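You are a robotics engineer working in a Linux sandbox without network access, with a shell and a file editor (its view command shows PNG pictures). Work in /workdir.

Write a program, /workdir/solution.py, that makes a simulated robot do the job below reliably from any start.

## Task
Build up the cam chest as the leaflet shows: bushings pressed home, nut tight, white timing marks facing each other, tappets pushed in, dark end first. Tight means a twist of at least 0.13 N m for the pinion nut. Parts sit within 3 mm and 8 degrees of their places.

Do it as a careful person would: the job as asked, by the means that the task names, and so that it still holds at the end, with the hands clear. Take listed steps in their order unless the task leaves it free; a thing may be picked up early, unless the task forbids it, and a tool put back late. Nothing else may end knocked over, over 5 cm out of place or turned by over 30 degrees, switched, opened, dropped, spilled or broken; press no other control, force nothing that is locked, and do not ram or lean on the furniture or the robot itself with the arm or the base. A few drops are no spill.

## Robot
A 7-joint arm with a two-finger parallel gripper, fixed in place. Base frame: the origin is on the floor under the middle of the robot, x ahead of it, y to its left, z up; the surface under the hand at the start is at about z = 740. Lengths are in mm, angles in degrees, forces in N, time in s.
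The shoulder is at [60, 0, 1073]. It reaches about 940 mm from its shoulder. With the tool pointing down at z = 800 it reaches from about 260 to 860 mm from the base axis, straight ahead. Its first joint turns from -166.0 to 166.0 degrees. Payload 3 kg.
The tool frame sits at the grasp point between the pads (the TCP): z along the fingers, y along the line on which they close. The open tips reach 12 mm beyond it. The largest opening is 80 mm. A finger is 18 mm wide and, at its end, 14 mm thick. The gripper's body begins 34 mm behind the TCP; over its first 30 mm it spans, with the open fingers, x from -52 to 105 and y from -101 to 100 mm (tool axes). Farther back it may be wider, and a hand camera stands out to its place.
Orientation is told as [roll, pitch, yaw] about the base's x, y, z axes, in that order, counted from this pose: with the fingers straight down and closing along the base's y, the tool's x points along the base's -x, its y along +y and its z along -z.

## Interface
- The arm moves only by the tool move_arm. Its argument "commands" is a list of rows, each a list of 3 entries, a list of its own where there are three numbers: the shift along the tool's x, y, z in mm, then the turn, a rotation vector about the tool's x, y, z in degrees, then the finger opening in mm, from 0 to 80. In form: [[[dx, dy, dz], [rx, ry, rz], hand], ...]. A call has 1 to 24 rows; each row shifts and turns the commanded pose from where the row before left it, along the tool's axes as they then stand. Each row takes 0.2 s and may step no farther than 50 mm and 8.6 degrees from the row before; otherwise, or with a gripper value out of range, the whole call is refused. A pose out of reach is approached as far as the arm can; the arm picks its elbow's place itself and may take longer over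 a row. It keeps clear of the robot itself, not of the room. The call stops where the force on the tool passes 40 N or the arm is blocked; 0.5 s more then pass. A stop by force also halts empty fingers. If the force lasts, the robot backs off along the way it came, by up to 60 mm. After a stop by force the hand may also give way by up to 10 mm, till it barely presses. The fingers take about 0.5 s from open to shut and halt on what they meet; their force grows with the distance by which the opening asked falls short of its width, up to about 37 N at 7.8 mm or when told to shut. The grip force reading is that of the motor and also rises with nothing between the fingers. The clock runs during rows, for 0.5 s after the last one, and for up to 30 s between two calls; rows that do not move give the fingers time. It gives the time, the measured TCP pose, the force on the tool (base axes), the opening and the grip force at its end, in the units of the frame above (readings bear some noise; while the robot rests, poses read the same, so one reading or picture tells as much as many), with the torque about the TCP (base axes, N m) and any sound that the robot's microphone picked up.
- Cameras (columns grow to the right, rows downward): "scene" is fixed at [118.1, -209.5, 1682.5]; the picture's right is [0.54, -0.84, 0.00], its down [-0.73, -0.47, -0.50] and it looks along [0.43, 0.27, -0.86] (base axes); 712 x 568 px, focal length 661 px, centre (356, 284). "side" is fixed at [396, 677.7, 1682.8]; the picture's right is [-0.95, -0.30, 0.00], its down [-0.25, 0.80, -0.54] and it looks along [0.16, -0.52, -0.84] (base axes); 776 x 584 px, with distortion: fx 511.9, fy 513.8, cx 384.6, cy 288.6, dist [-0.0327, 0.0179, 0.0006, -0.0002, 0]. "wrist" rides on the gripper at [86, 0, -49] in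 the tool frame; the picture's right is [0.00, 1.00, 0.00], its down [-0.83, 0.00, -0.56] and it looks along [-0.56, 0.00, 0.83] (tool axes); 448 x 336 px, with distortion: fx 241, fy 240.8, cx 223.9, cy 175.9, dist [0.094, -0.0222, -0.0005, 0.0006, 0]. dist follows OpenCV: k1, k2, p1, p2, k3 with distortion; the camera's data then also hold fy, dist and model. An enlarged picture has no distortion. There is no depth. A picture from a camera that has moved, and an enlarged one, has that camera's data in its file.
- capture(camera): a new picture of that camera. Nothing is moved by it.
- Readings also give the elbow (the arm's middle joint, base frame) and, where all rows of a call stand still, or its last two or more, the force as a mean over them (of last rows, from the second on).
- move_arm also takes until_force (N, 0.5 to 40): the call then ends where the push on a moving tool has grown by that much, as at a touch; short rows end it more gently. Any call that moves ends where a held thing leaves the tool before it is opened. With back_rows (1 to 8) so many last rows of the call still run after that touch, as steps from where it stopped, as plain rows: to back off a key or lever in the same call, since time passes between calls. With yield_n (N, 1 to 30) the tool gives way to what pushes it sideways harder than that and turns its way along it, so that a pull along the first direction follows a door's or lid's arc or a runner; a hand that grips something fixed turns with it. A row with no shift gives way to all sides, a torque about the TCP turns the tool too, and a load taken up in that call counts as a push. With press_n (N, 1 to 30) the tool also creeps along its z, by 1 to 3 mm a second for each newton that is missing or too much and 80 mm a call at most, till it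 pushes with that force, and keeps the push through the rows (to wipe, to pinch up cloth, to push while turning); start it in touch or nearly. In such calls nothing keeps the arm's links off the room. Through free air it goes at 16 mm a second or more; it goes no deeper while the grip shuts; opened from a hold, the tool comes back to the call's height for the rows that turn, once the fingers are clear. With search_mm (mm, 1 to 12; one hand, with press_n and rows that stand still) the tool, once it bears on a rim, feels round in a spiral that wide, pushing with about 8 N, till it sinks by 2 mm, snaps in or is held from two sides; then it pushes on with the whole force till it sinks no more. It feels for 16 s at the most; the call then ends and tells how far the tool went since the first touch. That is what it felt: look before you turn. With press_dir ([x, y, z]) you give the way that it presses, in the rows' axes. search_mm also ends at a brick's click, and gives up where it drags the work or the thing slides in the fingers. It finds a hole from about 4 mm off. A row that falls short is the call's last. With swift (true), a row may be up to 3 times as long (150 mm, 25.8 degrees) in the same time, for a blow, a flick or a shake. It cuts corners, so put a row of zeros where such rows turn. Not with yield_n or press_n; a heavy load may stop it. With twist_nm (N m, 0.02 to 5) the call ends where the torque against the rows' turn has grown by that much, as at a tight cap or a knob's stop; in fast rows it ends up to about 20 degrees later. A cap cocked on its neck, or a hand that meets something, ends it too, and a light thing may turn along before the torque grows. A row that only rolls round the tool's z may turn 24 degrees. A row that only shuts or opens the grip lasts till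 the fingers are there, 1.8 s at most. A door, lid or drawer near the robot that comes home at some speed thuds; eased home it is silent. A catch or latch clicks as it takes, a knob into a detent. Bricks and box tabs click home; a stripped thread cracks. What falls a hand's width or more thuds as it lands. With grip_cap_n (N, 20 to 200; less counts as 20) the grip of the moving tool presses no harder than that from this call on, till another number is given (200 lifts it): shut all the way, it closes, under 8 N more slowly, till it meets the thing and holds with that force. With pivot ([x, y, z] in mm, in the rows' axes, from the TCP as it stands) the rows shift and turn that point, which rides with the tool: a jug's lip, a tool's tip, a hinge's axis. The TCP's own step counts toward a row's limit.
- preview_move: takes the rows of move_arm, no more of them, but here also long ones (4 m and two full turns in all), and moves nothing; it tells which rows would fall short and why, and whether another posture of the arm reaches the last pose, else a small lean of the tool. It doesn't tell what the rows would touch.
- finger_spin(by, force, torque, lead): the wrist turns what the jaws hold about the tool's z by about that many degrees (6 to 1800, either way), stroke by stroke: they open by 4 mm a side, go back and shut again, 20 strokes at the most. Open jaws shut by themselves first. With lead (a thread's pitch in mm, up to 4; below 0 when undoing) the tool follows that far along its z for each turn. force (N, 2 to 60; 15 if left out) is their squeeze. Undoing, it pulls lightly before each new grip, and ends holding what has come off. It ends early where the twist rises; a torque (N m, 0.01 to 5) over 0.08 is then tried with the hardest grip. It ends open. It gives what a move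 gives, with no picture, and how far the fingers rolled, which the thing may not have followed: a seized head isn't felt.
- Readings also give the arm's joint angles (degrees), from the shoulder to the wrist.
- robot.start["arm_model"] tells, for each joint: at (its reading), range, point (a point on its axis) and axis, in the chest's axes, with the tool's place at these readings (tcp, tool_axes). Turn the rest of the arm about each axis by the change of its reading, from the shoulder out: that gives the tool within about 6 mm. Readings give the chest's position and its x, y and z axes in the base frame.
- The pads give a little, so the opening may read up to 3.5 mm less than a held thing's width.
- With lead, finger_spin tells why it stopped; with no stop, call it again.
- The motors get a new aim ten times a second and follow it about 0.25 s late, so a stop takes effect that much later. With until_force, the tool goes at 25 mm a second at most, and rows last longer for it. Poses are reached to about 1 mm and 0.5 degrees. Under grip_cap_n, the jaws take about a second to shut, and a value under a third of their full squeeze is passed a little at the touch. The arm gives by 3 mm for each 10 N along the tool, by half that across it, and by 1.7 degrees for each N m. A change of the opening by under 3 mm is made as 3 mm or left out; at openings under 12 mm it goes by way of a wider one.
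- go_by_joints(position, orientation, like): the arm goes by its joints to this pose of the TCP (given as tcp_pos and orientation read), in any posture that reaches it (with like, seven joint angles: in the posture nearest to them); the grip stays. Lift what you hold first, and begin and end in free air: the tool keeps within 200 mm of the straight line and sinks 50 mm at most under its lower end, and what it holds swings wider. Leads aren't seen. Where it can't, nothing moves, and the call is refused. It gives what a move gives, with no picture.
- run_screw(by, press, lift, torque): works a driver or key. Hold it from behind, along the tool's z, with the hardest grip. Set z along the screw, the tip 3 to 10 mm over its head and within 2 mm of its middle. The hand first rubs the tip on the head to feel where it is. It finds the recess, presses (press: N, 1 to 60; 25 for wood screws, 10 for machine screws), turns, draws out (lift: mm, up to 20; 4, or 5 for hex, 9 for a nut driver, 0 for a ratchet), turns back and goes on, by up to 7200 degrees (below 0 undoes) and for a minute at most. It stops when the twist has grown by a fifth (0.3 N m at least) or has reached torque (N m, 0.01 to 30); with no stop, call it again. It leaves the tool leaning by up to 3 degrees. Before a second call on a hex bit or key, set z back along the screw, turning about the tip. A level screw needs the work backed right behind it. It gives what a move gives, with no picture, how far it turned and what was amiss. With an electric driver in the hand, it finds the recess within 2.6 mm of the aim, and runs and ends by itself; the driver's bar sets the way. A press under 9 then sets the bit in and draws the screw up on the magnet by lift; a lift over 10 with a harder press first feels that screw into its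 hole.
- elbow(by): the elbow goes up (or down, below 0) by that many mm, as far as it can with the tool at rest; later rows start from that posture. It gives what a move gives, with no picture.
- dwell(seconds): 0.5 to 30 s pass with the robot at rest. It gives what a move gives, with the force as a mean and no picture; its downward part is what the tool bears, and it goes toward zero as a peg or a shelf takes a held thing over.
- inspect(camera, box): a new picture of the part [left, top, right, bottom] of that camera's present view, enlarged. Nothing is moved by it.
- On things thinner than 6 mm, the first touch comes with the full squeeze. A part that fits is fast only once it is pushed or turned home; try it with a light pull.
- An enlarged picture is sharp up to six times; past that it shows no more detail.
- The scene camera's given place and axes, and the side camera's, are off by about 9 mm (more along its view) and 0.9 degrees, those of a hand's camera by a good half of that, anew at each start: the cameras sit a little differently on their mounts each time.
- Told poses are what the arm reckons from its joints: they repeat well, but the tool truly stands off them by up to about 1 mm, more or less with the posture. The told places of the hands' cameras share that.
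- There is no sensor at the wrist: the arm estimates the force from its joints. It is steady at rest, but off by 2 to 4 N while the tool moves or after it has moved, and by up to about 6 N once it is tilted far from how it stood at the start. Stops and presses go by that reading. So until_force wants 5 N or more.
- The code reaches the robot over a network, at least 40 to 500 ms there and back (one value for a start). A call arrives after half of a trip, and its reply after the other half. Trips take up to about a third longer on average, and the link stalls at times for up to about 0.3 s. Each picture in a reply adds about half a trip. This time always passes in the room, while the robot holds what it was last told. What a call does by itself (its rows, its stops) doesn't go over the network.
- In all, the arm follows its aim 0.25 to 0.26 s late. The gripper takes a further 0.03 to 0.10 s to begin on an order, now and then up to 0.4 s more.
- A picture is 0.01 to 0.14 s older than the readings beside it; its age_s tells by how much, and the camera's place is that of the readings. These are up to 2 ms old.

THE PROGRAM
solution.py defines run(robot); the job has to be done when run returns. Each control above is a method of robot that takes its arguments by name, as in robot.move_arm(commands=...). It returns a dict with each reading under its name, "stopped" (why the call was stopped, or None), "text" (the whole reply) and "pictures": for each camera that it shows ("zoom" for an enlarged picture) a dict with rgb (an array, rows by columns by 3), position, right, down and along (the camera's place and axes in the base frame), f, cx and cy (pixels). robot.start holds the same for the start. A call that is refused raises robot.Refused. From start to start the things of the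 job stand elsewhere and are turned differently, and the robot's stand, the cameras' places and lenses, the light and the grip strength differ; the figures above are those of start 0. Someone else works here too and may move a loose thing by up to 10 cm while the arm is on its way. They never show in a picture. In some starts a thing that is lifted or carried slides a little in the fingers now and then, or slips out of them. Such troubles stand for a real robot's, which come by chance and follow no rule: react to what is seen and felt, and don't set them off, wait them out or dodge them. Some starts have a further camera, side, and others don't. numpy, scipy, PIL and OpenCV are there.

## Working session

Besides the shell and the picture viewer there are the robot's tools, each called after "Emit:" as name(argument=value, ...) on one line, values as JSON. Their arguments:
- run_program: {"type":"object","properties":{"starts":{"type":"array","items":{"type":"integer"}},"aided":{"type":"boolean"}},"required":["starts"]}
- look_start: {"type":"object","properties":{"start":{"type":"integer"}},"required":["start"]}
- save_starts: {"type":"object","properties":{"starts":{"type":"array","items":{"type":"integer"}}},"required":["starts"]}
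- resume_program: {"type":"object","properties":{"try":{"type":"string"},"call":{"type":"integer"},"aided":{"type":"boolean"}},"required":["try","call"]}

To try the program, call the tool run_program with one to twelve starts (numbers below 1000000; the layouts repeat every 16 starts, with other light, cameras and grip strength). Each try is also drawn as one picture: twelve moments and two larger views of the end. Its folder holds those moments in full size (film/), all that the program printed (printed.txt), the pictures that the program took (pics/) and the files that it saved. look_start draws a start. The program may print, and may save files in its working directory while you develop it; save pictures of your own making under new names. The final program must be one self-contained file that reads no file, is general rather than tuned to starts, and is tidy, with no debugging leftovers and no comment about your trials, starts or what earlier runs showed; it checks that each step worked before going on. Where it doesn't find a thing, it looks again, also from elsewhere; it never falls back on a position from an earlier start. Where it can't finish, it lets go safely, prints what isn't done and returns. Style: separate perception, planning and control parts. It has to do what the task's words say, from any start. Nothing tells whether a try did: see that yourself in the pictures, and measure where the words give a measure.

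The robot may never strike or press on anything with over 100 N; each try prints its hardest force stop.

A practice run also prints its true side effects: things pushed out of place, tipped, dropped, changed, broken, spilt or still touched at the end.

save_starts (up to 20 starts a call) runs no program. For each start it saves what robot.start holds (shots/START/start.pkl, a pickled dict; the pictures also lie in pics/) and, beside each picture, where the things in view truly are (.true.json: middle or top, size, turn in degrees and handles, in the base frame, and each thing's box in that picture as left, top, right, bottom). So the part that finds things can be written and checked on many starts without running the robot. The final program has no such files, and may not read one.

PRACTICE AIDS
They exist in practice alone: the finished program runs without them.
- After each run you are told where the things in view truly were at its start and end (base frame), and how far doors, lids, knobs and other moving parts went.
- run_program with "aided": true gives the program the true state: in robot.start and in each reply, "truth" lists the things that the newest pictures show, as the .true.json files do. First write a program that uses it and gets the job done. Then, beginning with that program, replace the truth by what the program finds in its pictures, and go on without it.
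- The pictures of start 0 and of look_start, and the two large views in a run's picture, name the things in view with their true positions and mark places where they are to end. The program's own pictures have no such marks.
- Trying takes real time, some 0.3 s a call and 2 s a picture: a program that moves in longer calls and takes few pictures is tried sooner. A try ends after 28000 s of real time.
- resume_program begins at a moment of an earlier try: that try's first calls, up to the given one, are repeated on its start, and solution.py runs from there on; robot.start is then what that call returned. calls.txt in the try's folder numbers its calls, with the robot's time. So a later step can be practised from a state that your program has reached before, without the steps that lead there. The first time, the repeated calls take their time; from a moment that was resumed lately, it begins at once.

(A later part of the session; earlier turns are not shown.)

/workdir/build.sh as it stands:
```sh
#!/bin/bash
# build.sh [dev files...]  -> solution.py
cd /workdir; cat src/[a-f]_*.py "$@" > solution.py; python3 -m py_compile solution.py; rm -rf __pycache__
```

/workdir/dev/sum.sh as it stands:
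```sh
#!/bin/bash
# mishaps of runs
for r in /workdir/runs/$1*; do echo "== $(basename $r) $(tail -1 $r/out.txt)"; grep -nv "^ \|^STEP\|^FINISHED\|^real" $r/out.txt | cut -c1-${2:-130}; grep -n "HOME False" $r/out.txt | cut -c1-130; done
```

Emit:
run_program(starts=[93,96,97,98,99,100,101,102,103,104,105,106], aided=false)

```text
start 93: the program ran to its end; ended at 1200 s after 721 calls; force stops 0; side effects: none; picture: runs/025_start93/film.png
truly, at the start (base frame, mm): red cam gear middle [440.0, 86.0, 776.0], turned -97.0 degrees; yellow cam gear middle [772.0, 245.0, 776.0], turned -155.0 degrees; green cam gear middle [419.0, 417.0, 776.0], turned 147.0 degrees; blue cam gear middle [480.0, -66.0, 763.0], turned 138.0 degrees; oil pump worm middle [390.0, -325.0, 755.0], turned -4.0 degrees; pinion gear middle [712.0, -123.0, 745.0], turned -86.0 degrees; tappet middle [543.0, -240.0, 768.0], turned -90.0 degrees; brass shim middle [616.0, -236.0, 757.0], turned -90.0 degrees; tappet middle [543.0, -286.0, 768.0], turned -90.0 degrees; brass shim middle [616.0, -282.0, 757.0], turned -90.0 degrees; tappet middle [543.0, -332.0, 768.0], turned -90.0 degrees; brass shim middle [616.0, -328.0, 757.0], turned -90.0 degrees; tappet middle [543.0, -378.0, 768.0], turned -90.0 degrees; brass shim middle [616.0, -374.0, 757.0], turned -90.0 degrees; bronze bushing middle [416.0, 171.0, 750.0], turned 165.0 degrees; bronze bushing middle [599.0, 445.0, 750.0], turned -4.0 degrees
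truly, at the end (base frame, mm): red cam gear middle [602.0, 49.0, 807.0], turned -89.0 degrees; yellow cam gear middle [580.0, -2.0, 807.0], turned -89.0 degrees; green cam gear middle [580.0, -58.0, 807.0], turned -90.0 degrees; blue cam gear middle [602.0, -109.0, 807.0], turned -91.0 degrees; oil pump worm middle [621.0, -10.0, 795.0], turned 136.0 degrees; pinion gear middle [622.0, -10.0, 816.0], turned -86.0 degrees; tappet middle [561.0, 66.0, 797.0], turned -113.0 degrees; brass shim middle [602.0, 49.0, 823.0], turned -69.0 degrees; tappet middle [540.0, 14.0, 797.0], turned -113.0 degrees; brass shim middle [580.0, -2.0, 823.0], turned -50.0 degrees; tappet middle [540.0, -75.0, 797.0], turned -68.0 degrees; brass shim middle [580.0, -58.0, 823.0], turned 0.0 degrees; tappet middle [561.0, -126.0, 797.0], turned -68.0 degrees; brass shim middle [601.0, -109.0, 823.0], turned 20.0 degrees; bronze bushing middle [601.0, 49.0, 778.0], turned 155.0 degrees; bronze bushing middle [580.0, -58.0, 778.0], turned -105.0 degrees

start 96: the program ran to its end; ended at 1189 s after 656 calls; force stops 0; side effects: none; picture: runs/025_start96/film.png
truly, at the start (base frame, mm): red cam gear middle [596.0, 278.0, 781.0], turned -45.0 degrees; yellow cam gear middle [473.0, 156.0, 776.0], turned -32.0 degrees; green cam gear middle [680.0, 372.0, 776.0], turned -14.0 degrees; blue cam gear middle [455.0, 285.0, 763.0], turned -122.0 degrees; oil pump worm middle [793.0, -172.0, 755.0], turned -21.0 degrees; pinion gear middle [440.0, -195.0, 745.0], turned -166.0 degrees; tappet middle [514.0, -142.0, 768.0], turned -81.0 degrees; brass shim middle [616.0, -136.0, 757.0], turned -90.0 degrees; tappet middle [521.0, -187.0, 768.0], turned -81.0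 degrees; brass shim middle [616.0, -182.0, 757.0], turned -90.0 degrees; tappet middle [528.0, -233.0, 768.0], turned -81.0 degrees; brass shim middle [616.0, -228.0, 757.0], turned -90.0 degrees; tappet middle [535.0, -278.0, 768.0], turned -81.0 degrees; brass shim middle [616.0, -274.0, 757.0], turned -90.0 degrees; bronze bushing middle [586.0, 560.0, 750.0], turned -21.0 degrees; bronze bushing middle [394.0, 430.0, 750.0], turned 93.0 degrees
truly, at the end (base frame, mm): red cam gear middle [602.0, 149.0, 807.0], turned -90.0 degrees; yellow cam gear middle [580.0, 98.0, 807.0], turned -89.0 degrees; green cam gear middle [580.0, 42.0, 807.0], turned -90.0 degrees; blue cam gear middle [602.0, -9.0, 807.0], turned -90.0 degrees; oil pump worm middle [621.0, 91.0, 795.0], turned 39.0 degrees; pinion gear middle [622.0, 90.0, 816.0], turned -95.0 degrees; tappet middle [561.0, 166.0, 797.0], turned -113.0 degrees; brass shim middle [602.0, 149.0, 823.0], turned -100.0 degrees; tappet middle [540.0, 115.0, 797.0], turned -113.0 degrees; brass shim middle [581.0, 98.0, 823.0], turned -49.0 degrees; tappet middle [540.0, 25.0, 797.0], turned -68.0 degrees; brass shim middle [580.0, 42.0, 823.0], turned 0.0 degrees; tappet middle [561.0, -26.0, 797.0], turned -68.0 degrees; brass shim middle [601.0, -9.0, 823.0], turned 21.0 degrees; bronze bushing middle [580.0, 98.0, 778.0], turned 60.0 degrees; bronze bushing middle [601.0, 149.0, 778.0], turned -120.0 degrees

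start 97: the program ran to its end; ended at 1079 s after 555 calls; force stops 1, the hardest at 40 N; side effects: none; picture: runs/025_start97/film.png
truly, at the start (base frame, mm): red cam gear middle [794.0, 343.0, 776.0], turned -145.0 degrees; yellow cam gear middle [556.0, 488.0, 776.0], turned -129.0 degrees; green cam gear middle [488.0, 51.0, 776.0], turned 120.0 degrees; blue cam gear middle [363.0, 390.0, 776.0], turned -128.0 degrees; oil pump worm middle [724.0, -41.0, 755.0], turned 129.0 degrees; pinion gear middle [804.0, -279.0, 745.0], turned -39.0 degrees; tappet middle [464.0, -180.0, 768.0], turned -104.0 degrees; brass shim middle [572.0, -202.0, 757.0], turned -101.0 degrees; tappet middle [452.0, -225.0, 768.0], turned -104.0 degrees; brass shim middle [563.0, -247.0, 757.0], turned -101.0 degrees; tappet middle [441.0, -269.0, 768.0], turned -104.0 degrees; brass shim middle [555.0, -292.0, 757.0], turned -101.0 degrees; tappet middle [429.0, -314.0, 768.0], turned -104.0 degrees; brass shim middle [546.0, -338.0, 757.0], turned -101.0 degrees; bronze bushing middle [432.0, 314.0, 750.0], turned -54.0 degrees; bronze bushing middle [668.0, 388.0, 758.0], turned 142.0 degrees
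truly, at the end (base frame, mm): red cam gear middle [602.0, 99.0, 807.0], turned -91.0 degrees; yellow cam gear middle [580.0, 48.0, 807.0], turned -89.0 degrees; green cam gear middle [580.0, -8.0, 807.0], turned -90.0 degrees; blue cam gear middle [602.0, -59.0, 807.0], turned -90.0 degrees; oil pump worm middle [621.0, 40.0, 795.0], turned -82.0 degrees; pinion gear middle [621.0, 41.0, 816.0], turned -91.0 degrees; tappet middle [561.0, 116.0, 797.0], turned -113.0 degrees; brass shim middle [602.0, 99.0, 823.0], turned -101.0 degrees; tappet middle [540.0, 64.0, 797.0], turned -113.0 degrees; brass shim middle [581.0, 48.0, 823.0], turned -49.0 degrees; tappet middle [540.0, -25.0, 797.0], turned -68.0 degrees; brass shim middle [580.0, -8.0, 823.0], turned 0.0 degrees; tappet middle [561.0, -76.0, 797.0], turned -68.0 degrees; brass shim middle [601.0, -59.0, 823.0], turned 19.0 degrees; bronze bushing middle [580.0, 48.0, 778.0], turned 36.0 degrees; bronze bushing middle [580.0, -8.0, 778.0], turned 149.0 degrees

start 98: the program ran to its end; ended at 1111 s after 563 calls; force stops 0; side effects: none; picture: runs/025_start98/film.png
truly, at the start (base frame, mm): red cam gear middle [472.0, 93.0, 776.0], turned -72.0 degrees; yellow cam gear middle [330.0, 279.0, 776.0], turned 107.0 degrees; green cam gear middle [474.0, 248.0, 776.0], turned -1.0 degrees; blue cam gear middle [435.0, -9.0, 776.0], turned 88.0 degrees; oil pump worm middle [715.0, -22.0, 755.0], turned -13.0 degrees; pinion gear middle [843.0, -153.0, 745.0], turned 149.0 degrees; tappet middle [436.0, -100.0, 768.0], turned -100.0 degrees; brass shim middle [563.0, -123.0, 757.0], turned -99.0 degrees; tappet middle [429.0, -145.0, 768.0], turned -100.0 degrees; brass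 shim middle [556.0, -169.0, 757.0], turned -99.0 degrees; tappet middle [421.0, -191.0, 768.0], turned -100.0 degrees; brass shim middle [548.0, -214.0, 757.0], turned -99.0 degrees; tappet middle [413.0, -236.0, 768.0], turned -100.0 degrees; brass shim middle [541.0, -260.0, 757.0], turned -99.0 degrees; bronze bushing middle [730.0, 221.0, 750.0], turned 123.0 degrees; bronze bushing middle [612.0, 549.0, 750.0], turned -80.0 degrees
truly, at the end (base frame, mm): red cam gear middle [602.0, 149.0, 807.0], turned -90.0 degrees; yellow cam gear middle [580.0, 97.0, 807.0], turned -89.0 degrees; green cam gear middle [580.0, 42.0, 807.0], turned -90.0 degrees; blue cam gear middle [602.0, -9.0, 807.0], turned -90.0 degrees; oil pump worm middle [621.0, 91.0, 795.0], turned 136.0 degrees; pinion gear middle [621.0, 90.0, 816.0], turned -90.0 degrees; tappet middle [561.0, 166.0, 797.0], turned -113.0 degrees; brass shim middle [601.0, 149.0, 823.0], turned -120.0 degrees; tappet middle [540.0, 114.0, 797.0], turned -113.0 degrees; brass shim middle [580.0, 97.0, 823.0], turned -50.0 degrees; tappet middle [540.0, 25.0, 797.0], turned -68.0 degrees; brass shim middle [580.0, 42.0, 823.0], turned 0.0 degrees; tappet middle [561.0, -26.0, 797.0], turned -68.0 degrees; brass shim middle [601.0, -9.0, 823.0], turned 20.0 degrees; bronze bushing middle [580.0, 98.0, 778.0], turned -37.0 degrees; bronze bushing middle [580.0, 42.0, 778.0], turned -180.0 degrees

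start 99: the program ran to its end; ended at 1043 s after 613 calls; force stops 0; side effects: none; picture: runs/025_start99/film.png
truly, at the start (base frame, mm): red cam gear middle [675.0, 283.0, 776.0], turned -174.0 degrees; yellow cam gear middle [470.0, 99.0, 763.0], turned 154.0 degrees; green cam gear middle [795.0, 396.0, 776.0], turned 105.0 degrees; blue cam gear middle [352.0, 101.0, 776.0], turned 63.0 degrees; oil pump worm middle [429.0, -188.0, 755.0], turned -96.0 degrees; pinion gear middle [746.0, -269.0, 745.0], turned 15.0 degrees; tappet middle [536.0, -216.0, 768.0], turned -94.0 degrees; brass shim middle [616.0, -186.0, 757.0], turned -90.0 degrees; tappet middle [532.0, -262.0, 768.0], turned -94.0 degrees; brass shim middle [616.0, -232.0, 757.0], turned -90.0 degrees; tappet middle [529.0, -308.0, 768.0], turned -94.0 degrees; brass shim middle [616.0, -278.0, 757.0], turned -90.0 degrees; tappet middle [526.0, -353.0, 768.0], turned -94.0 degrees; brass shim middle [616.0, -324.0, 757.0], turned -90.0 degrees; bronze bushing middle [720.0, 202.0, 750.0], turned 83.0 degrees; bronze bushing middle [406.0, 387.0, 750.0], turned 158.0 degrees
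truly, at the end (base frame, mm): red cam gear middle [602.0, 99.0, 807.0], turned -86.0 degrees; yellow cam gear middle [580.0, 48.0, 807.0], turned -92.0 degrees; green cam gear middle [580.0, -8.0, 807.0], turned -91.0 degrees; blue cam gear middle [602.0, -59.0, 807.0], turned -91.0 degrees; oil pump worm middle [622.0, 41.0, 795.0], turned 44.0 degrees; pinion gear middle [622.0, 40.0, 816.0], turned -90.0 degrees; tappet middle [561.0, 116.0, 797.0], turned -112.0 degrees; brass shim middle [602.0, 99.0, 823.0], turned -100.0 degrees; tappet middle [540.0, 65.0, 797.0], turned -113.0 degrees; brass shim middle [581.0, 48.0, 823.0], turned 131.0 degrees; tappet middle [540.0, -24.0, 797.0], turned -68.0 degrees; brass shim middle [581.0, -8.0, 823.0], turned -1.0 degrees; tappet middle [561.0, -76.0, 797.0], turned -68.0 degrees; brass shim middle [602.0, -59.0, 823.0], turned 19.0 degrees; bronze bushing middle [580.0, 48.0, 778.0], turned -87.0 degrees; bronze bushing middle [601.0, 99.0, 778.0], turned -77.0 degrees

start 100: the program ran to its end; ended at 1234 s after 693 calls; force stops 0; side effects: none; picture: runs/025_start100/film.png
truly, at the start (base frame, mm): red cam gear middle [750.0, -370.0, 776.0], turned 60.0 degrees; yellow cam gear middle [458.0, -145.0, 776.0], turned 137.0 degrees; green cam gear middle [821.0, -248.0, 776.0], turned 127.0 degrees; blue cam gear middle [417.0, -238.0, 776.0], turned -110.0 degrees; oil pump worm middle [225.0, -363.0, 755.0], turned 107.0 degrees; pinion gear middle [95.0, -506.0, 745.0], turned 32.0 degrees; tappet middle [197.0, -556.0, 768.0], turned -132.0 degrees; brass shim middle [269.0, -602.0, 757.0], turned -135.0 degrees; tappet middle [166.0, -590.0, 768.0], turned -132.0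 degrees; brass shim middle [236.0, -635.0, 757.0], turned -135.0 degrees; tappet middle [135.0, -624.0, 768.0], turned -132.0 degrees; brass shim middle [204.0, -668.0, 757.0], turned -135.0 degrees; tappet middle [104.0, -658.0, 768.0], turned -132.0 degrees; brass shim middle [171.0, -700.0, 757.0], turned -135.0 degrees; bronze bushing middle [507.0, -79.0, 750.0], turned 24.0 degrees; bronze bushing middle [652.0, -70.0, 750.0], turned 10.0 degrees
truly, at the end (base frame, mm): red cam gear middle [460.0, -391.0, 807.0], turned -135.0 degrees; yellow cam gear middle [409.0, -412.0, 807.0], turned -135.0 degrees; green cam gear middle [370.0, -451.0, 807.0], turned -135.0 degrees; blue cam gear middle [348.0, -503.0, 807.0], turned -136.0 degrees; oil pump worm middle [433.0, -446.0, 795.0], turned -119.0 degrees; pinion gear middle [433.0, -446.0, 816.0], turned -135.0 degrees; tappet middle [443.0, -350.0, 797.0], turned -157.0 degrees; brass shim middle [460.0, -391.0, 823.0], turned -145.0 degrees; tappet middle [392.0, -371.0, 797.0], turned -158.0 degrees; brass shim middle [409.0, -412.0, 823.0], turned 85.0 degrees; tappet middle [329.0, -434.0, 797.0], turned -112.0 degrees; brass shim middle [369.0, -452.0, 823.0], turned -45.0 degrees; tappet middle [308.0, -486.0, 797.0], turned -112.0 degrees; brass shim middle [348.0, -502.0, 823.0], turned -26.0 degrees; bronze bushing middle [460.0, -390.0, 778.0], turned 89.0 degrees; bronze bushing middle [409.0, -412.0, 778.0], turned 65.0 degrees

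start 101: the program ran to its end; ended at 1030 s after 606 calls; force stops 0; side effects: none; picture: runs/025_start101/film.png
truly, at the start (base frame, mm): red cam gear middle [745.0, 143.0, 776.0], turned -107.0 degrees; yellow cam gear middle [570.0, 341.0, 776.0], turned -158.0 degrees; green cam gear middle [473.0, -27.0, 776.0], turned 81.0 degrees; blue cam gear middle [481.0, -182.0, 776.0], turned 76.0 degrees; oil pump worm middle [459.0, -400.0, 755.0], turned 122.0 degrees; pinion gear middle [680.0, -439.0, 753.0], turned 141.0 degrees; tappet middle [535.0, -336.0, 768.0], turned -90.0 degrees; brass shim middle [616.0, -336.0, 757.0], turned -90.0 degrees; tappet middle [535.0, -382.0, 768.0], turned -90.0 degrees; brass shim middle [616.0, -382.0, 757.0], turned -90.0 degrees; tappet middle [535.0, -428.0, 768.0], turned -90.0 degrees; brass shim middle [616.0, -428.0, 757.0], turned -90.0 degrees; tappet middle [535.0, -474.0, 768.0], turned -90.0 degrees; brass shim middle [616.0, -474.0, 757.0], turned -90.0 degrees; bronze bushing middle [700.0, 54.0, 750.0], turned 33.0 degrees; bronze bushing middle [673.0, 227.0, 758.0], turned -22.0 degrees
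truly, at the end (base frame, mm): red cam gear middle [602.0, -51.0, 807.0], turned -89.0 degrees; yellow cam gear middle [580.0, -102.0, 807.0], turned -89.0 degrees; green cam gear middle [580.0, -158.0, 807.0], turned -92.0 degrees; blue cam gear middle [602.0, -209.0, 807.0], turned -91.0 degrees; oil pump worm middle [622.0, -109.0, 795.0], turned -98.0 degrees; pinion gear middle [622.0, -109.0, 816.0], turned -90.0 degrees; tappet middle [561.0, -34.0, 797.0], turned -113.0 degrees; brass shim middle [602.0, -51.0, 823.0], turned -100.0 degrees; tappet middle [540.0, -85.0, 797.0], turned -113.0 degrees; brass shim middle [581.0, -102.0, 823.0], turned 131.0 degrees; tappet middle [540.0, -175.0, 797.0], turned -68.0 degrees; brass shim middle [580.0, -158.0, 823.0], turned 0.0 degrees; tappet middle [561.0, -226.0, 797.0], turned -67.0 degrees; brass shim middle [602.0, -209.0, 823.0], turned 18.0 degrees; bronze bushing middle [580.0, -102.0, 778.0], turned -166.0 degrees; bronze bushing middle [580.0, -158.0, 778.0], turned -142.0 degrees

start 102: the program ran to its end; ended at 1056 s after 559 calls; force stops 0; side effects: none; picture: runs/025_start102/film.png
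truly, at the start (base frame, mm): red cam gear middle [517.0, -409.0, 772.0], turned -73.0 degrees; yellow cam gear middle [465.0, -209.0, 763.0], turned 73.0 degrees; green cam gear middle [261.0, -298.0, 776.0], turned 148.0 degrees; blue cam gear middle [223.0, -431.0, 776.0], turned 88.0 degrees; oil pump worm middle [283.0, -842.0, 755.0], turned -133.0 degrees; pinion gear middle [77.0, -419.0, 745.0], turned -140.0 degrees; tappet middle [176.0, -581.0, 768.0], turned -135.0 degrees; brass shim middle [233.0, -638.0, 757.0], turned -135.0 degrees; tappet middle [144.0, -613.0, 768.0], turned -135.0 degrees; brass shim middle [201.0, -670.0, 757.0], turned -135.0 degrees; tappet middle [111.0, -646.0, 768.0], turned -135.0 degrees; brass shim middle [168.0, -703.0, 757.0], turned -135.0 degrees; tappet middle [78.0, -678.0, 768.0], turned -135.0 degrees; brass shim middle [136.0, -735.0, 757.0], turned -135.0 degrees; bronze bushing middle [615.0, -86.0, 750.0], turned -38.0 degrees; bronze bushing middle [667.0, -365.0, 750.0], turned -22.0 degrees
truly, at the end (base frame, mm): red cam gear middle [425.0, -426.0, 807.0], turned -134.0 degrees; yellow cam gear middle [373.0, -447.0, 807.0], turned -135.0 degrees; green cam gear middle [334.0, -487.0, 807.0], turned -135.0 degrees; blue cam gear middle [313.0, -538.0, 807.0], turned -136.0 degrees; oil pump worm middle [397.0, -482.0, 795.0], turned -49.0 degrees; pinion gear middle [398.0, -482.0, 816.0], turned -132.0 degrees; tappet middle [408.0, -385.0, 797.0], turned -157.0 degrees; brass shim middle [425.0, -426.0, 823.0], turned -145.0 degrees; tappet middle [356.0, -407.0, 797.0], turned -157.0 degrees; brass shim middle [373.0, -447.0, 823.0], turned 85.0 degrees; tappet middle [293.0, -470.0, 797.0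], turned -112.0 degrees; brass shim middle [334.0, -487.0, 823.0], turned -45.0 degrees; tappet middle [272.0, -521.0, 797.0], turned -112.0 degrees; brass shim middle [313.0, -537.0, 823.0], turned -26.0 degrees; bronze bushing middle [373.0, -447.0, 778.0], turned 27.0 degrees; bronze bushing middle [334.0, -486.0, 778.0], turned -113.0 degrees

start 103: the program ran to its end; ended at 1686 s after 803 calls; force stops 0; side effects: cc cam4 on the floor; picture: runs/025_start103/film.png
truly, at the start (base frame, mm): red cam gear middle [478.0, 112.0, 776.0], turned -174.0 degrees; yellow cam gear middle [349.0, 163.0, 776.0], turned -79.0 degrees; green cam gear middle [616.0, 241.0, 781.0], turned -39.0 degrees; blue cam gear middle [788.0, 432.0, 776.0], turned -32.0 degrees; oil pump worm middle [814.0, -139.0, 755.0], turned 110.0 degrees; pinion gear middle [721.0, -30.0, 745.0], turned -173.0 degrees; tappet middle [460.0, -40.0, 768.0], turned -123.0 degrees; brass shim middle [573.0, -146.0, 757.0], turned -94.0 degrees; tappet middle [435.0, -79.0, 768.0], turned -123.0 degrees; brass shim middle [570.0, -192.0, 757.0], turned -94.0 degrees; tappet middle [411.0, -118.0, 768.0], turned -123.0 degrees; brass shim middle [566.0, -238.0, 757.0], turned -94.0 degrees; tappet middle [386.0, -157.0, 768.0], turned -123.0 degrees; brass shim middle [562.0, -283.0, 757.0], turned -94.0 degrees; bronze bushing middle [453.0, 527.0, 750.0], turned 85.0 degrees; bronze bushing middle [531.0, 433.0, 758.0], turned -159.0 degrees
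truly, at the end (base frame, mm): red cam gear middle [601.0, 149.0, 807.0], turned -90.0 degrees; yellow cam gear middle [580.0, 98.0, 807.0], turned -91.0 degrees; green cam gear middle [580.0, 42.0, 807.0], turned -86.0 degrees; blue cam gear middle [662.0, 1058.0, 31.0], turned 168.0 degrees; oil pump worm middle [621.0, 91.0, 795.0], turned 150.0 degrees; pinion gear middle [622.0, 91.0, 816.0], turned -90.0 degrees; tappet middle [460.0, -40.0, 768.0], turned -123.0 degrees; brass shim middle [573.0, -146.0, 757.0], turned -94.0 degrees; tappet middle [435.0, -79.0, 768.0], turned -123.0 degrees; brass shim middle [570.0, -192.0, 757.0], turned -94.0 degrees; tappet middle [411.0, -118.0, 768.0], turned -123.0 degrees; brass shim middle [566.0, -238.0, 757.0], turned -94.0 degrees; tappet middle [386.0, -157.0, 768.0], turned -123.0 degrees; brass shim middle [562.0, -283.0, 757.0], turned -94.0 degrees; bronze bushing middle [580.0, 42.0, 778.0], turned 109.0 degrees; bronze bushing middle [580.0, 98.0, 778.0], turned -69.0 degrees

start 104: the program ran to its end; ended at 1248 s after 597 calls; force stops 0; side effects: none; picture: runs/025_start104/film.png
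truly, at the start (base frame, mm): red cam gear middle [620.0, 175.0, 781.0], turned -50.0 degrees; yellow cam gear middle [712.0, 228.0, 776.0], turned -167.0 degrees; green cam gear middle [409.0, 213.0, 776.0], turned 146.0 degrees; blue cam gear middle [367.0, 84.0, 776.0], turned 47.0 degrees; oil pump worm middle [410.0, -293.0, 755.0], turned -163.0 degrees; pinion gear middle [728.0, -273.0, 745.0], turned 54.0 degrees; tappet middle [535.0, -236.0, 768.0], turned -90.0 degrees; brass shim middle [608.0, -219.0, 757.0], turned -90.0 degrees; tappet middle [535.0, -282.0, 768.0], turned -90.0 degrees; brass shim middle [608.0, -265.0, 757.0], turned -90.0 degrees; tappet middle [535.0, -328.0, 768.0], turned -90.0 degrees; brass shim middle [608.0, -311.0, 757.0], turned -90.0 degrees; tappet middle [535.0, -374.0, 768.0], turned -90.0 degrees; brass shim middle [608.0, -357.0, 757.0], turned -90.0 degrees; bronze bushing middle [519.0, 437.0, 750.0], turned 84.0 degrees; bronze bushing middle [800.0, 297.0, 750.0], turned -83.0 degrees
truly, at the end (base frame, mm): red cam gear middle [602.0, 49.0, 807.0], turned -88.0 degrees; yellow cam gear middle [580.0, -2.0, 807.0], turned -89.0 degrees; green cam gear middle [580.0, -58.0, 807.0], turned -91.0 degrees; blue cam gear middle [601.0, -109.0, 807.0], turned -90.0 degrees; oil pump worm middle [621.0, -9.0, 795.0], turned -24.0 degrees; pinion gear middle [621.0, -10.0, 816.0], turned -90.0 degrees; tappet middle [561.0, 66.0, 797.0], turned -113.0 degrees; brass shim middle [601.0, 49.0, 823.0], turned -79.0 degrees; tappet middle [540.0, 14.0, 797.0], turned -113.0 degrees; brass shim middle [580.0, -3.0, 823.0], turned 130.0 degrees; tappet middle [540.0, -75.0, 797.0], turned -68.0 degrees; brass shim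 middle [580.0, -57.0, 823.0], turned -1.0 degrees; tappet middle [561.0, -126.0, 797.0], turned -68.0 degrees; brass shim middle [601.0, -109.0, 823.0], turned 37.0 degrees; bronze bushing middle [580.0, -2.0, 778.0], turned 155.0 degrees; bronze bushing middle [601.0, -109.0, 778.0], turned 42.0 degrees

start 105: the program ran to its end; ended at 1005 s after 567 calls; force stops 0; side effects: none; picture: runs/025_start105/film.png
truly, at the start (base frame, mm): red cam gear middle [655.0, 32.0, 772.0], turned 151.0 degrees; yellow cam gear middle [477.0, 64.0, 763.0], turned 97.0 degrees; green cam gear middle [734.0, 142.0, 776.0], turned 139.0 degrees; blue cam gear middle [404.0, 94.0, 776.0], turned 103.0 degrees; oil pump worm middle [429.0, -243.0, 755.0], turned -17.0 degrees; pinion gear middle [698.0, -311.0, 753.0], turned 148.0 degrees; tappet middle [543.0, -311.0, 768.0], turned -91.0 degrees; brass shim middle [616.0, -336.0, 757.0], turned -90.0 degrees; tappet middle [542.0, -357.0, 768.0], turned -91.0 degrees; brass shim middle [616.0, -382.0, 757.0], turned -90.0 degrees; tappet middle [540.0, -403.0, 768.0], turned -91.0 degrees; brass shim middle [616.0, -428.0, 757.0], turned -90.0 degrees; tappet middle [539.0, -449.0, 768.0], turned -91.0 degrees; brass shim middle [616.0, -474.0, 757.0], turned -90.0 degrees; bronze bushing middle [568.0, 293.0, 750.0], turned -9.0 degrees; bronze bushing middle [697.0, 244.0, 758.0], turned 75.0 degrees
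truly, at the end (base frame, mm): red cam gear middle [602.0, -51.0, 807.0], turned -89.0 degrees; yellow cam gear middle [580.0, -102.0, 807.0], turned -90.0 degrees; green cam gear middle [580.0, -158.0, 807.0], turned -90.0 degrees; blue cam gear middle [602.0, -209.0, 807.0], turned -90.0 degrees; oil pump worm middle [621.0, -109.0, 795.0], turned 113.0 degrees; pinion gear middle [621.0, -110.0, 816.0], turned -91.0 degrees; tappet middle [540.0, -175.0, 797.0], turned -67.0 degrees; brass shim middle [601.0, -51.0, 823.0], turned -100.0 degrees; tappet middle [561.0, -34.0, 797.0], turned -113.0 degrees; brass shim middle [580.0, -102.0, 823.0], turned -50.0 degrees; tappet middle [540.0, -86.0, 797.0], turned -113.0 degrees; brass shim middle [580.0, -158.0, 823.0], turned 0.0 degrees; tappet middle [561.0, -226.0, 797.0], turned -68.0 degrees; brass shim middle [602.0, -209.0, 823.0], turned 19.0 degrees; bronze bushing middle [601.0, -51.0, 778.0], turned 20.0 degrees; bronze bushing middle [580.0, -158.0, 778.0], turned -75.0 degrees

start 106: the program ran to its end; ended at 960 s after 565 calls; force stops 0; side effects: none; picture: runs/025_start106/film.png
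truly, at the start (base frame, mm): red cam gear middle [476.0, 79.0, 776.0], turned 164.0 degrees; yellow cam gear middle [693.0, 139.0, 763.0], turned 121.0 degrees; green cam gear middle [350.0, 120.0, 776.0], turned 98.0 degrees; blue cam gear middle [594.0, 440.0, 776.0], turned 40.0 degrees; oil pump worm middle [398.0, -353.0, 755.0], turned 123.0 degrees; pinion gear middle [787.0, -313.0, 745.0], turned 80.0 degrees; tappet middle [452.0, -129.0, 768.0], turned -78.0 degrees; brass shim middle [595.0, -233.0, 757.0], turned -103.0 degrees; tappet middle [462.0, -174.0, 768.0], turned -78.0 degrees; brass shim middle [585.0, -278.0, 757.0], turned -103.0 degrees; tappet middle [472.0, -219.0, 768.0], turned -78.0 degrees; brass shim middle [575.0, -323.0, 757.0], turned -103.0 degrees; tappet middle [481.0, -264.0, 768.0], turned -78.0 degrees; brass shim middle [565.0, -368.0, 757.0], turned -103.0 degrees; bronze bushing middle [697.0, 241.0, 750.0], turned 126.0 degrees; bronze bushing middle [465.0, 272.0, 750.0], turned 19.0 degrees
truly, at the end (base frame, mm): red cam gear middle [602.0, 49.0, 807.0], turned -88.0 degrees; yellow cam gear middle [580.0, -2.0, 807.0], turned -90.0 degrees; green cam gear middle [580.0, -58.0, 807.0], turned -90.0 degrees; blue cam gear middle [602.0, -109.0, 807.0], turned -91.0 degrees; oil pump worm middle [621.0, -9.0, 795.0], turned -152.0 degrees; pinion gear middle [621.0, -10.0, 816.0], turned -90.0 degrees; tappet middle [561.0, 66.0, 797.0], turned -112.0 degrees; brass shim middle [601.0, 50.0, 823.0], turned -80.0 degrees; tappet middle [540.0, 14.0, 797.0], turned -113.0 degrees; brass shim middle [580.0, -2.0, 823.0], turned 130.0 degrees; tappet middle [540.0, -74.0, 797.0], turned -67.0 degrees; brass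 shim middle [580.0, -58.0, 823.0], turned 0.0 degrees; tappet middle [561.0, -126.0, 797.0], turned -67.0 degrees; brass shim middle [601.0, -109.0, 823.0], turned 19.0 degrees; bronze bushing middle [580.0, -2.0, 778.0], turned -21.0 degrees; bronze bushing middle [601.0, 49.0, 778.0], turned -31.0 degrees
```

```bash
cd /workdir && ./build.sh && ls -d runs/* | tail -1 && dev/sum.sh 025 140
```

```text
runs/025_start99
== 025_start100 real 1724 cpu 185 clock 1234
352:green cam gear: the green cam gear isn't where it was
677:The cam chest is built up.
== 025_start101 real 1446 cpu 133 clock 1030
592:The cam chest is built up.
== 025_start102 real 1486 cpu 135 clock 1055
545:The cam chest is built up.
== 025_start103 real 2225 cpu 591 clock 1685
240:nut: the arm was stopped: stopped in row 2: the held thing left the tool; the commanded pose is now the measured one
340:green cam gear: the arm was stopped: the held thing left the tool; the commanded pose is now the measured one
399:green cam gear: the arm was stopped: stopped in row 3: the held thing left the tool; the commanded pose is now the measured one
440:blue cam gear: the blue cam gear isn't where it was
582:Stopped, as no blue cam gear can be found. Not done: blue cam gear, red shim, yellow shim, green shim, blue shim, red tappet, yellow tap
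345:  HOME False green cam gear [153] [-0.02  0.04 10.1 ] [-0.1 -0.   8.1] 0.04
350:  HOME False green cam gear [154, 155, 156] [-0.08 -0.01  7.12] [-0.  -0.3  8.3] 0.08
== 025_start104 real 1591 cpu 139 clock 1248
582:The cam chest is built up.
== 025_start105 real 1464 cpu 139 clock 1005
304:blue cam gear: the blue cam gear isn't where it was
553:The cam chest is built up.
== 025_start106 real 1433 cpu 142 clock 960
84:green bushing: the bushing isn't where it was
240:REFUSED the robot refused a move: it found no way there; nothing moved [ 22.  53.  -4.  66. -20.  89.  34.] [ -16.   23.    6.  116.   3
541:The cam chest is built up.
== 025_start93 real 1599 cpu 151 clock 1200
93:green bushing: the arm was stopped: stopped in row 4: the held thing left the tool; the commanded pose is now the measured one
170:blue bushing: the arm was stopped: stopped in row 4: the held thing left the tool; the commanded pose is now the measured one
192:REFUSED the robot refused a move: it found no way there; nothing moved [ 27.   6.   4. 157. -45.   1.  46.] [ 43.   8.  -8. 151. -95.  4
193:REFUSED the robot refused a move: it found no way there; nothing moved [ 27.   6.   4. 157. -45.   1.  46.] [ 35.   7.  -2. 154. -70.  2
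375:yellow cam gear: the arm was stopped: the held thing left the tool; the commanded pose is now the measured one
439:green cam gear: the arm was stopped: stopped in row 4: the held thing left the tool; the commanded pose is now the measured one
711:The cam chest is built up.
== 025_start96 real 1643 cpu 182 clock 1189
166:blue bushing: the bushing isn't where it was
186:blue bushing: the arm was stopped: stopped in row 4: the held thing left the tool; the commanded pose is now the measured one
643:The cam chest is built up.
== 025_start97 real 1541 cpu 118 clock 1079
541:The cam chest is built up.
== 025_start98 real 1482 cpu 123 clock 1111
110:blue bushing: the bushing isn't where it was
549:The cam chest is built up.
== 025_start99 real 1495 cpu 129 clock 1042
596:The cam chest is built up.
429:  HOME False shim [159] [0.17 0.15 3.75] [-0.1  0.1  0. ] 0.39
```

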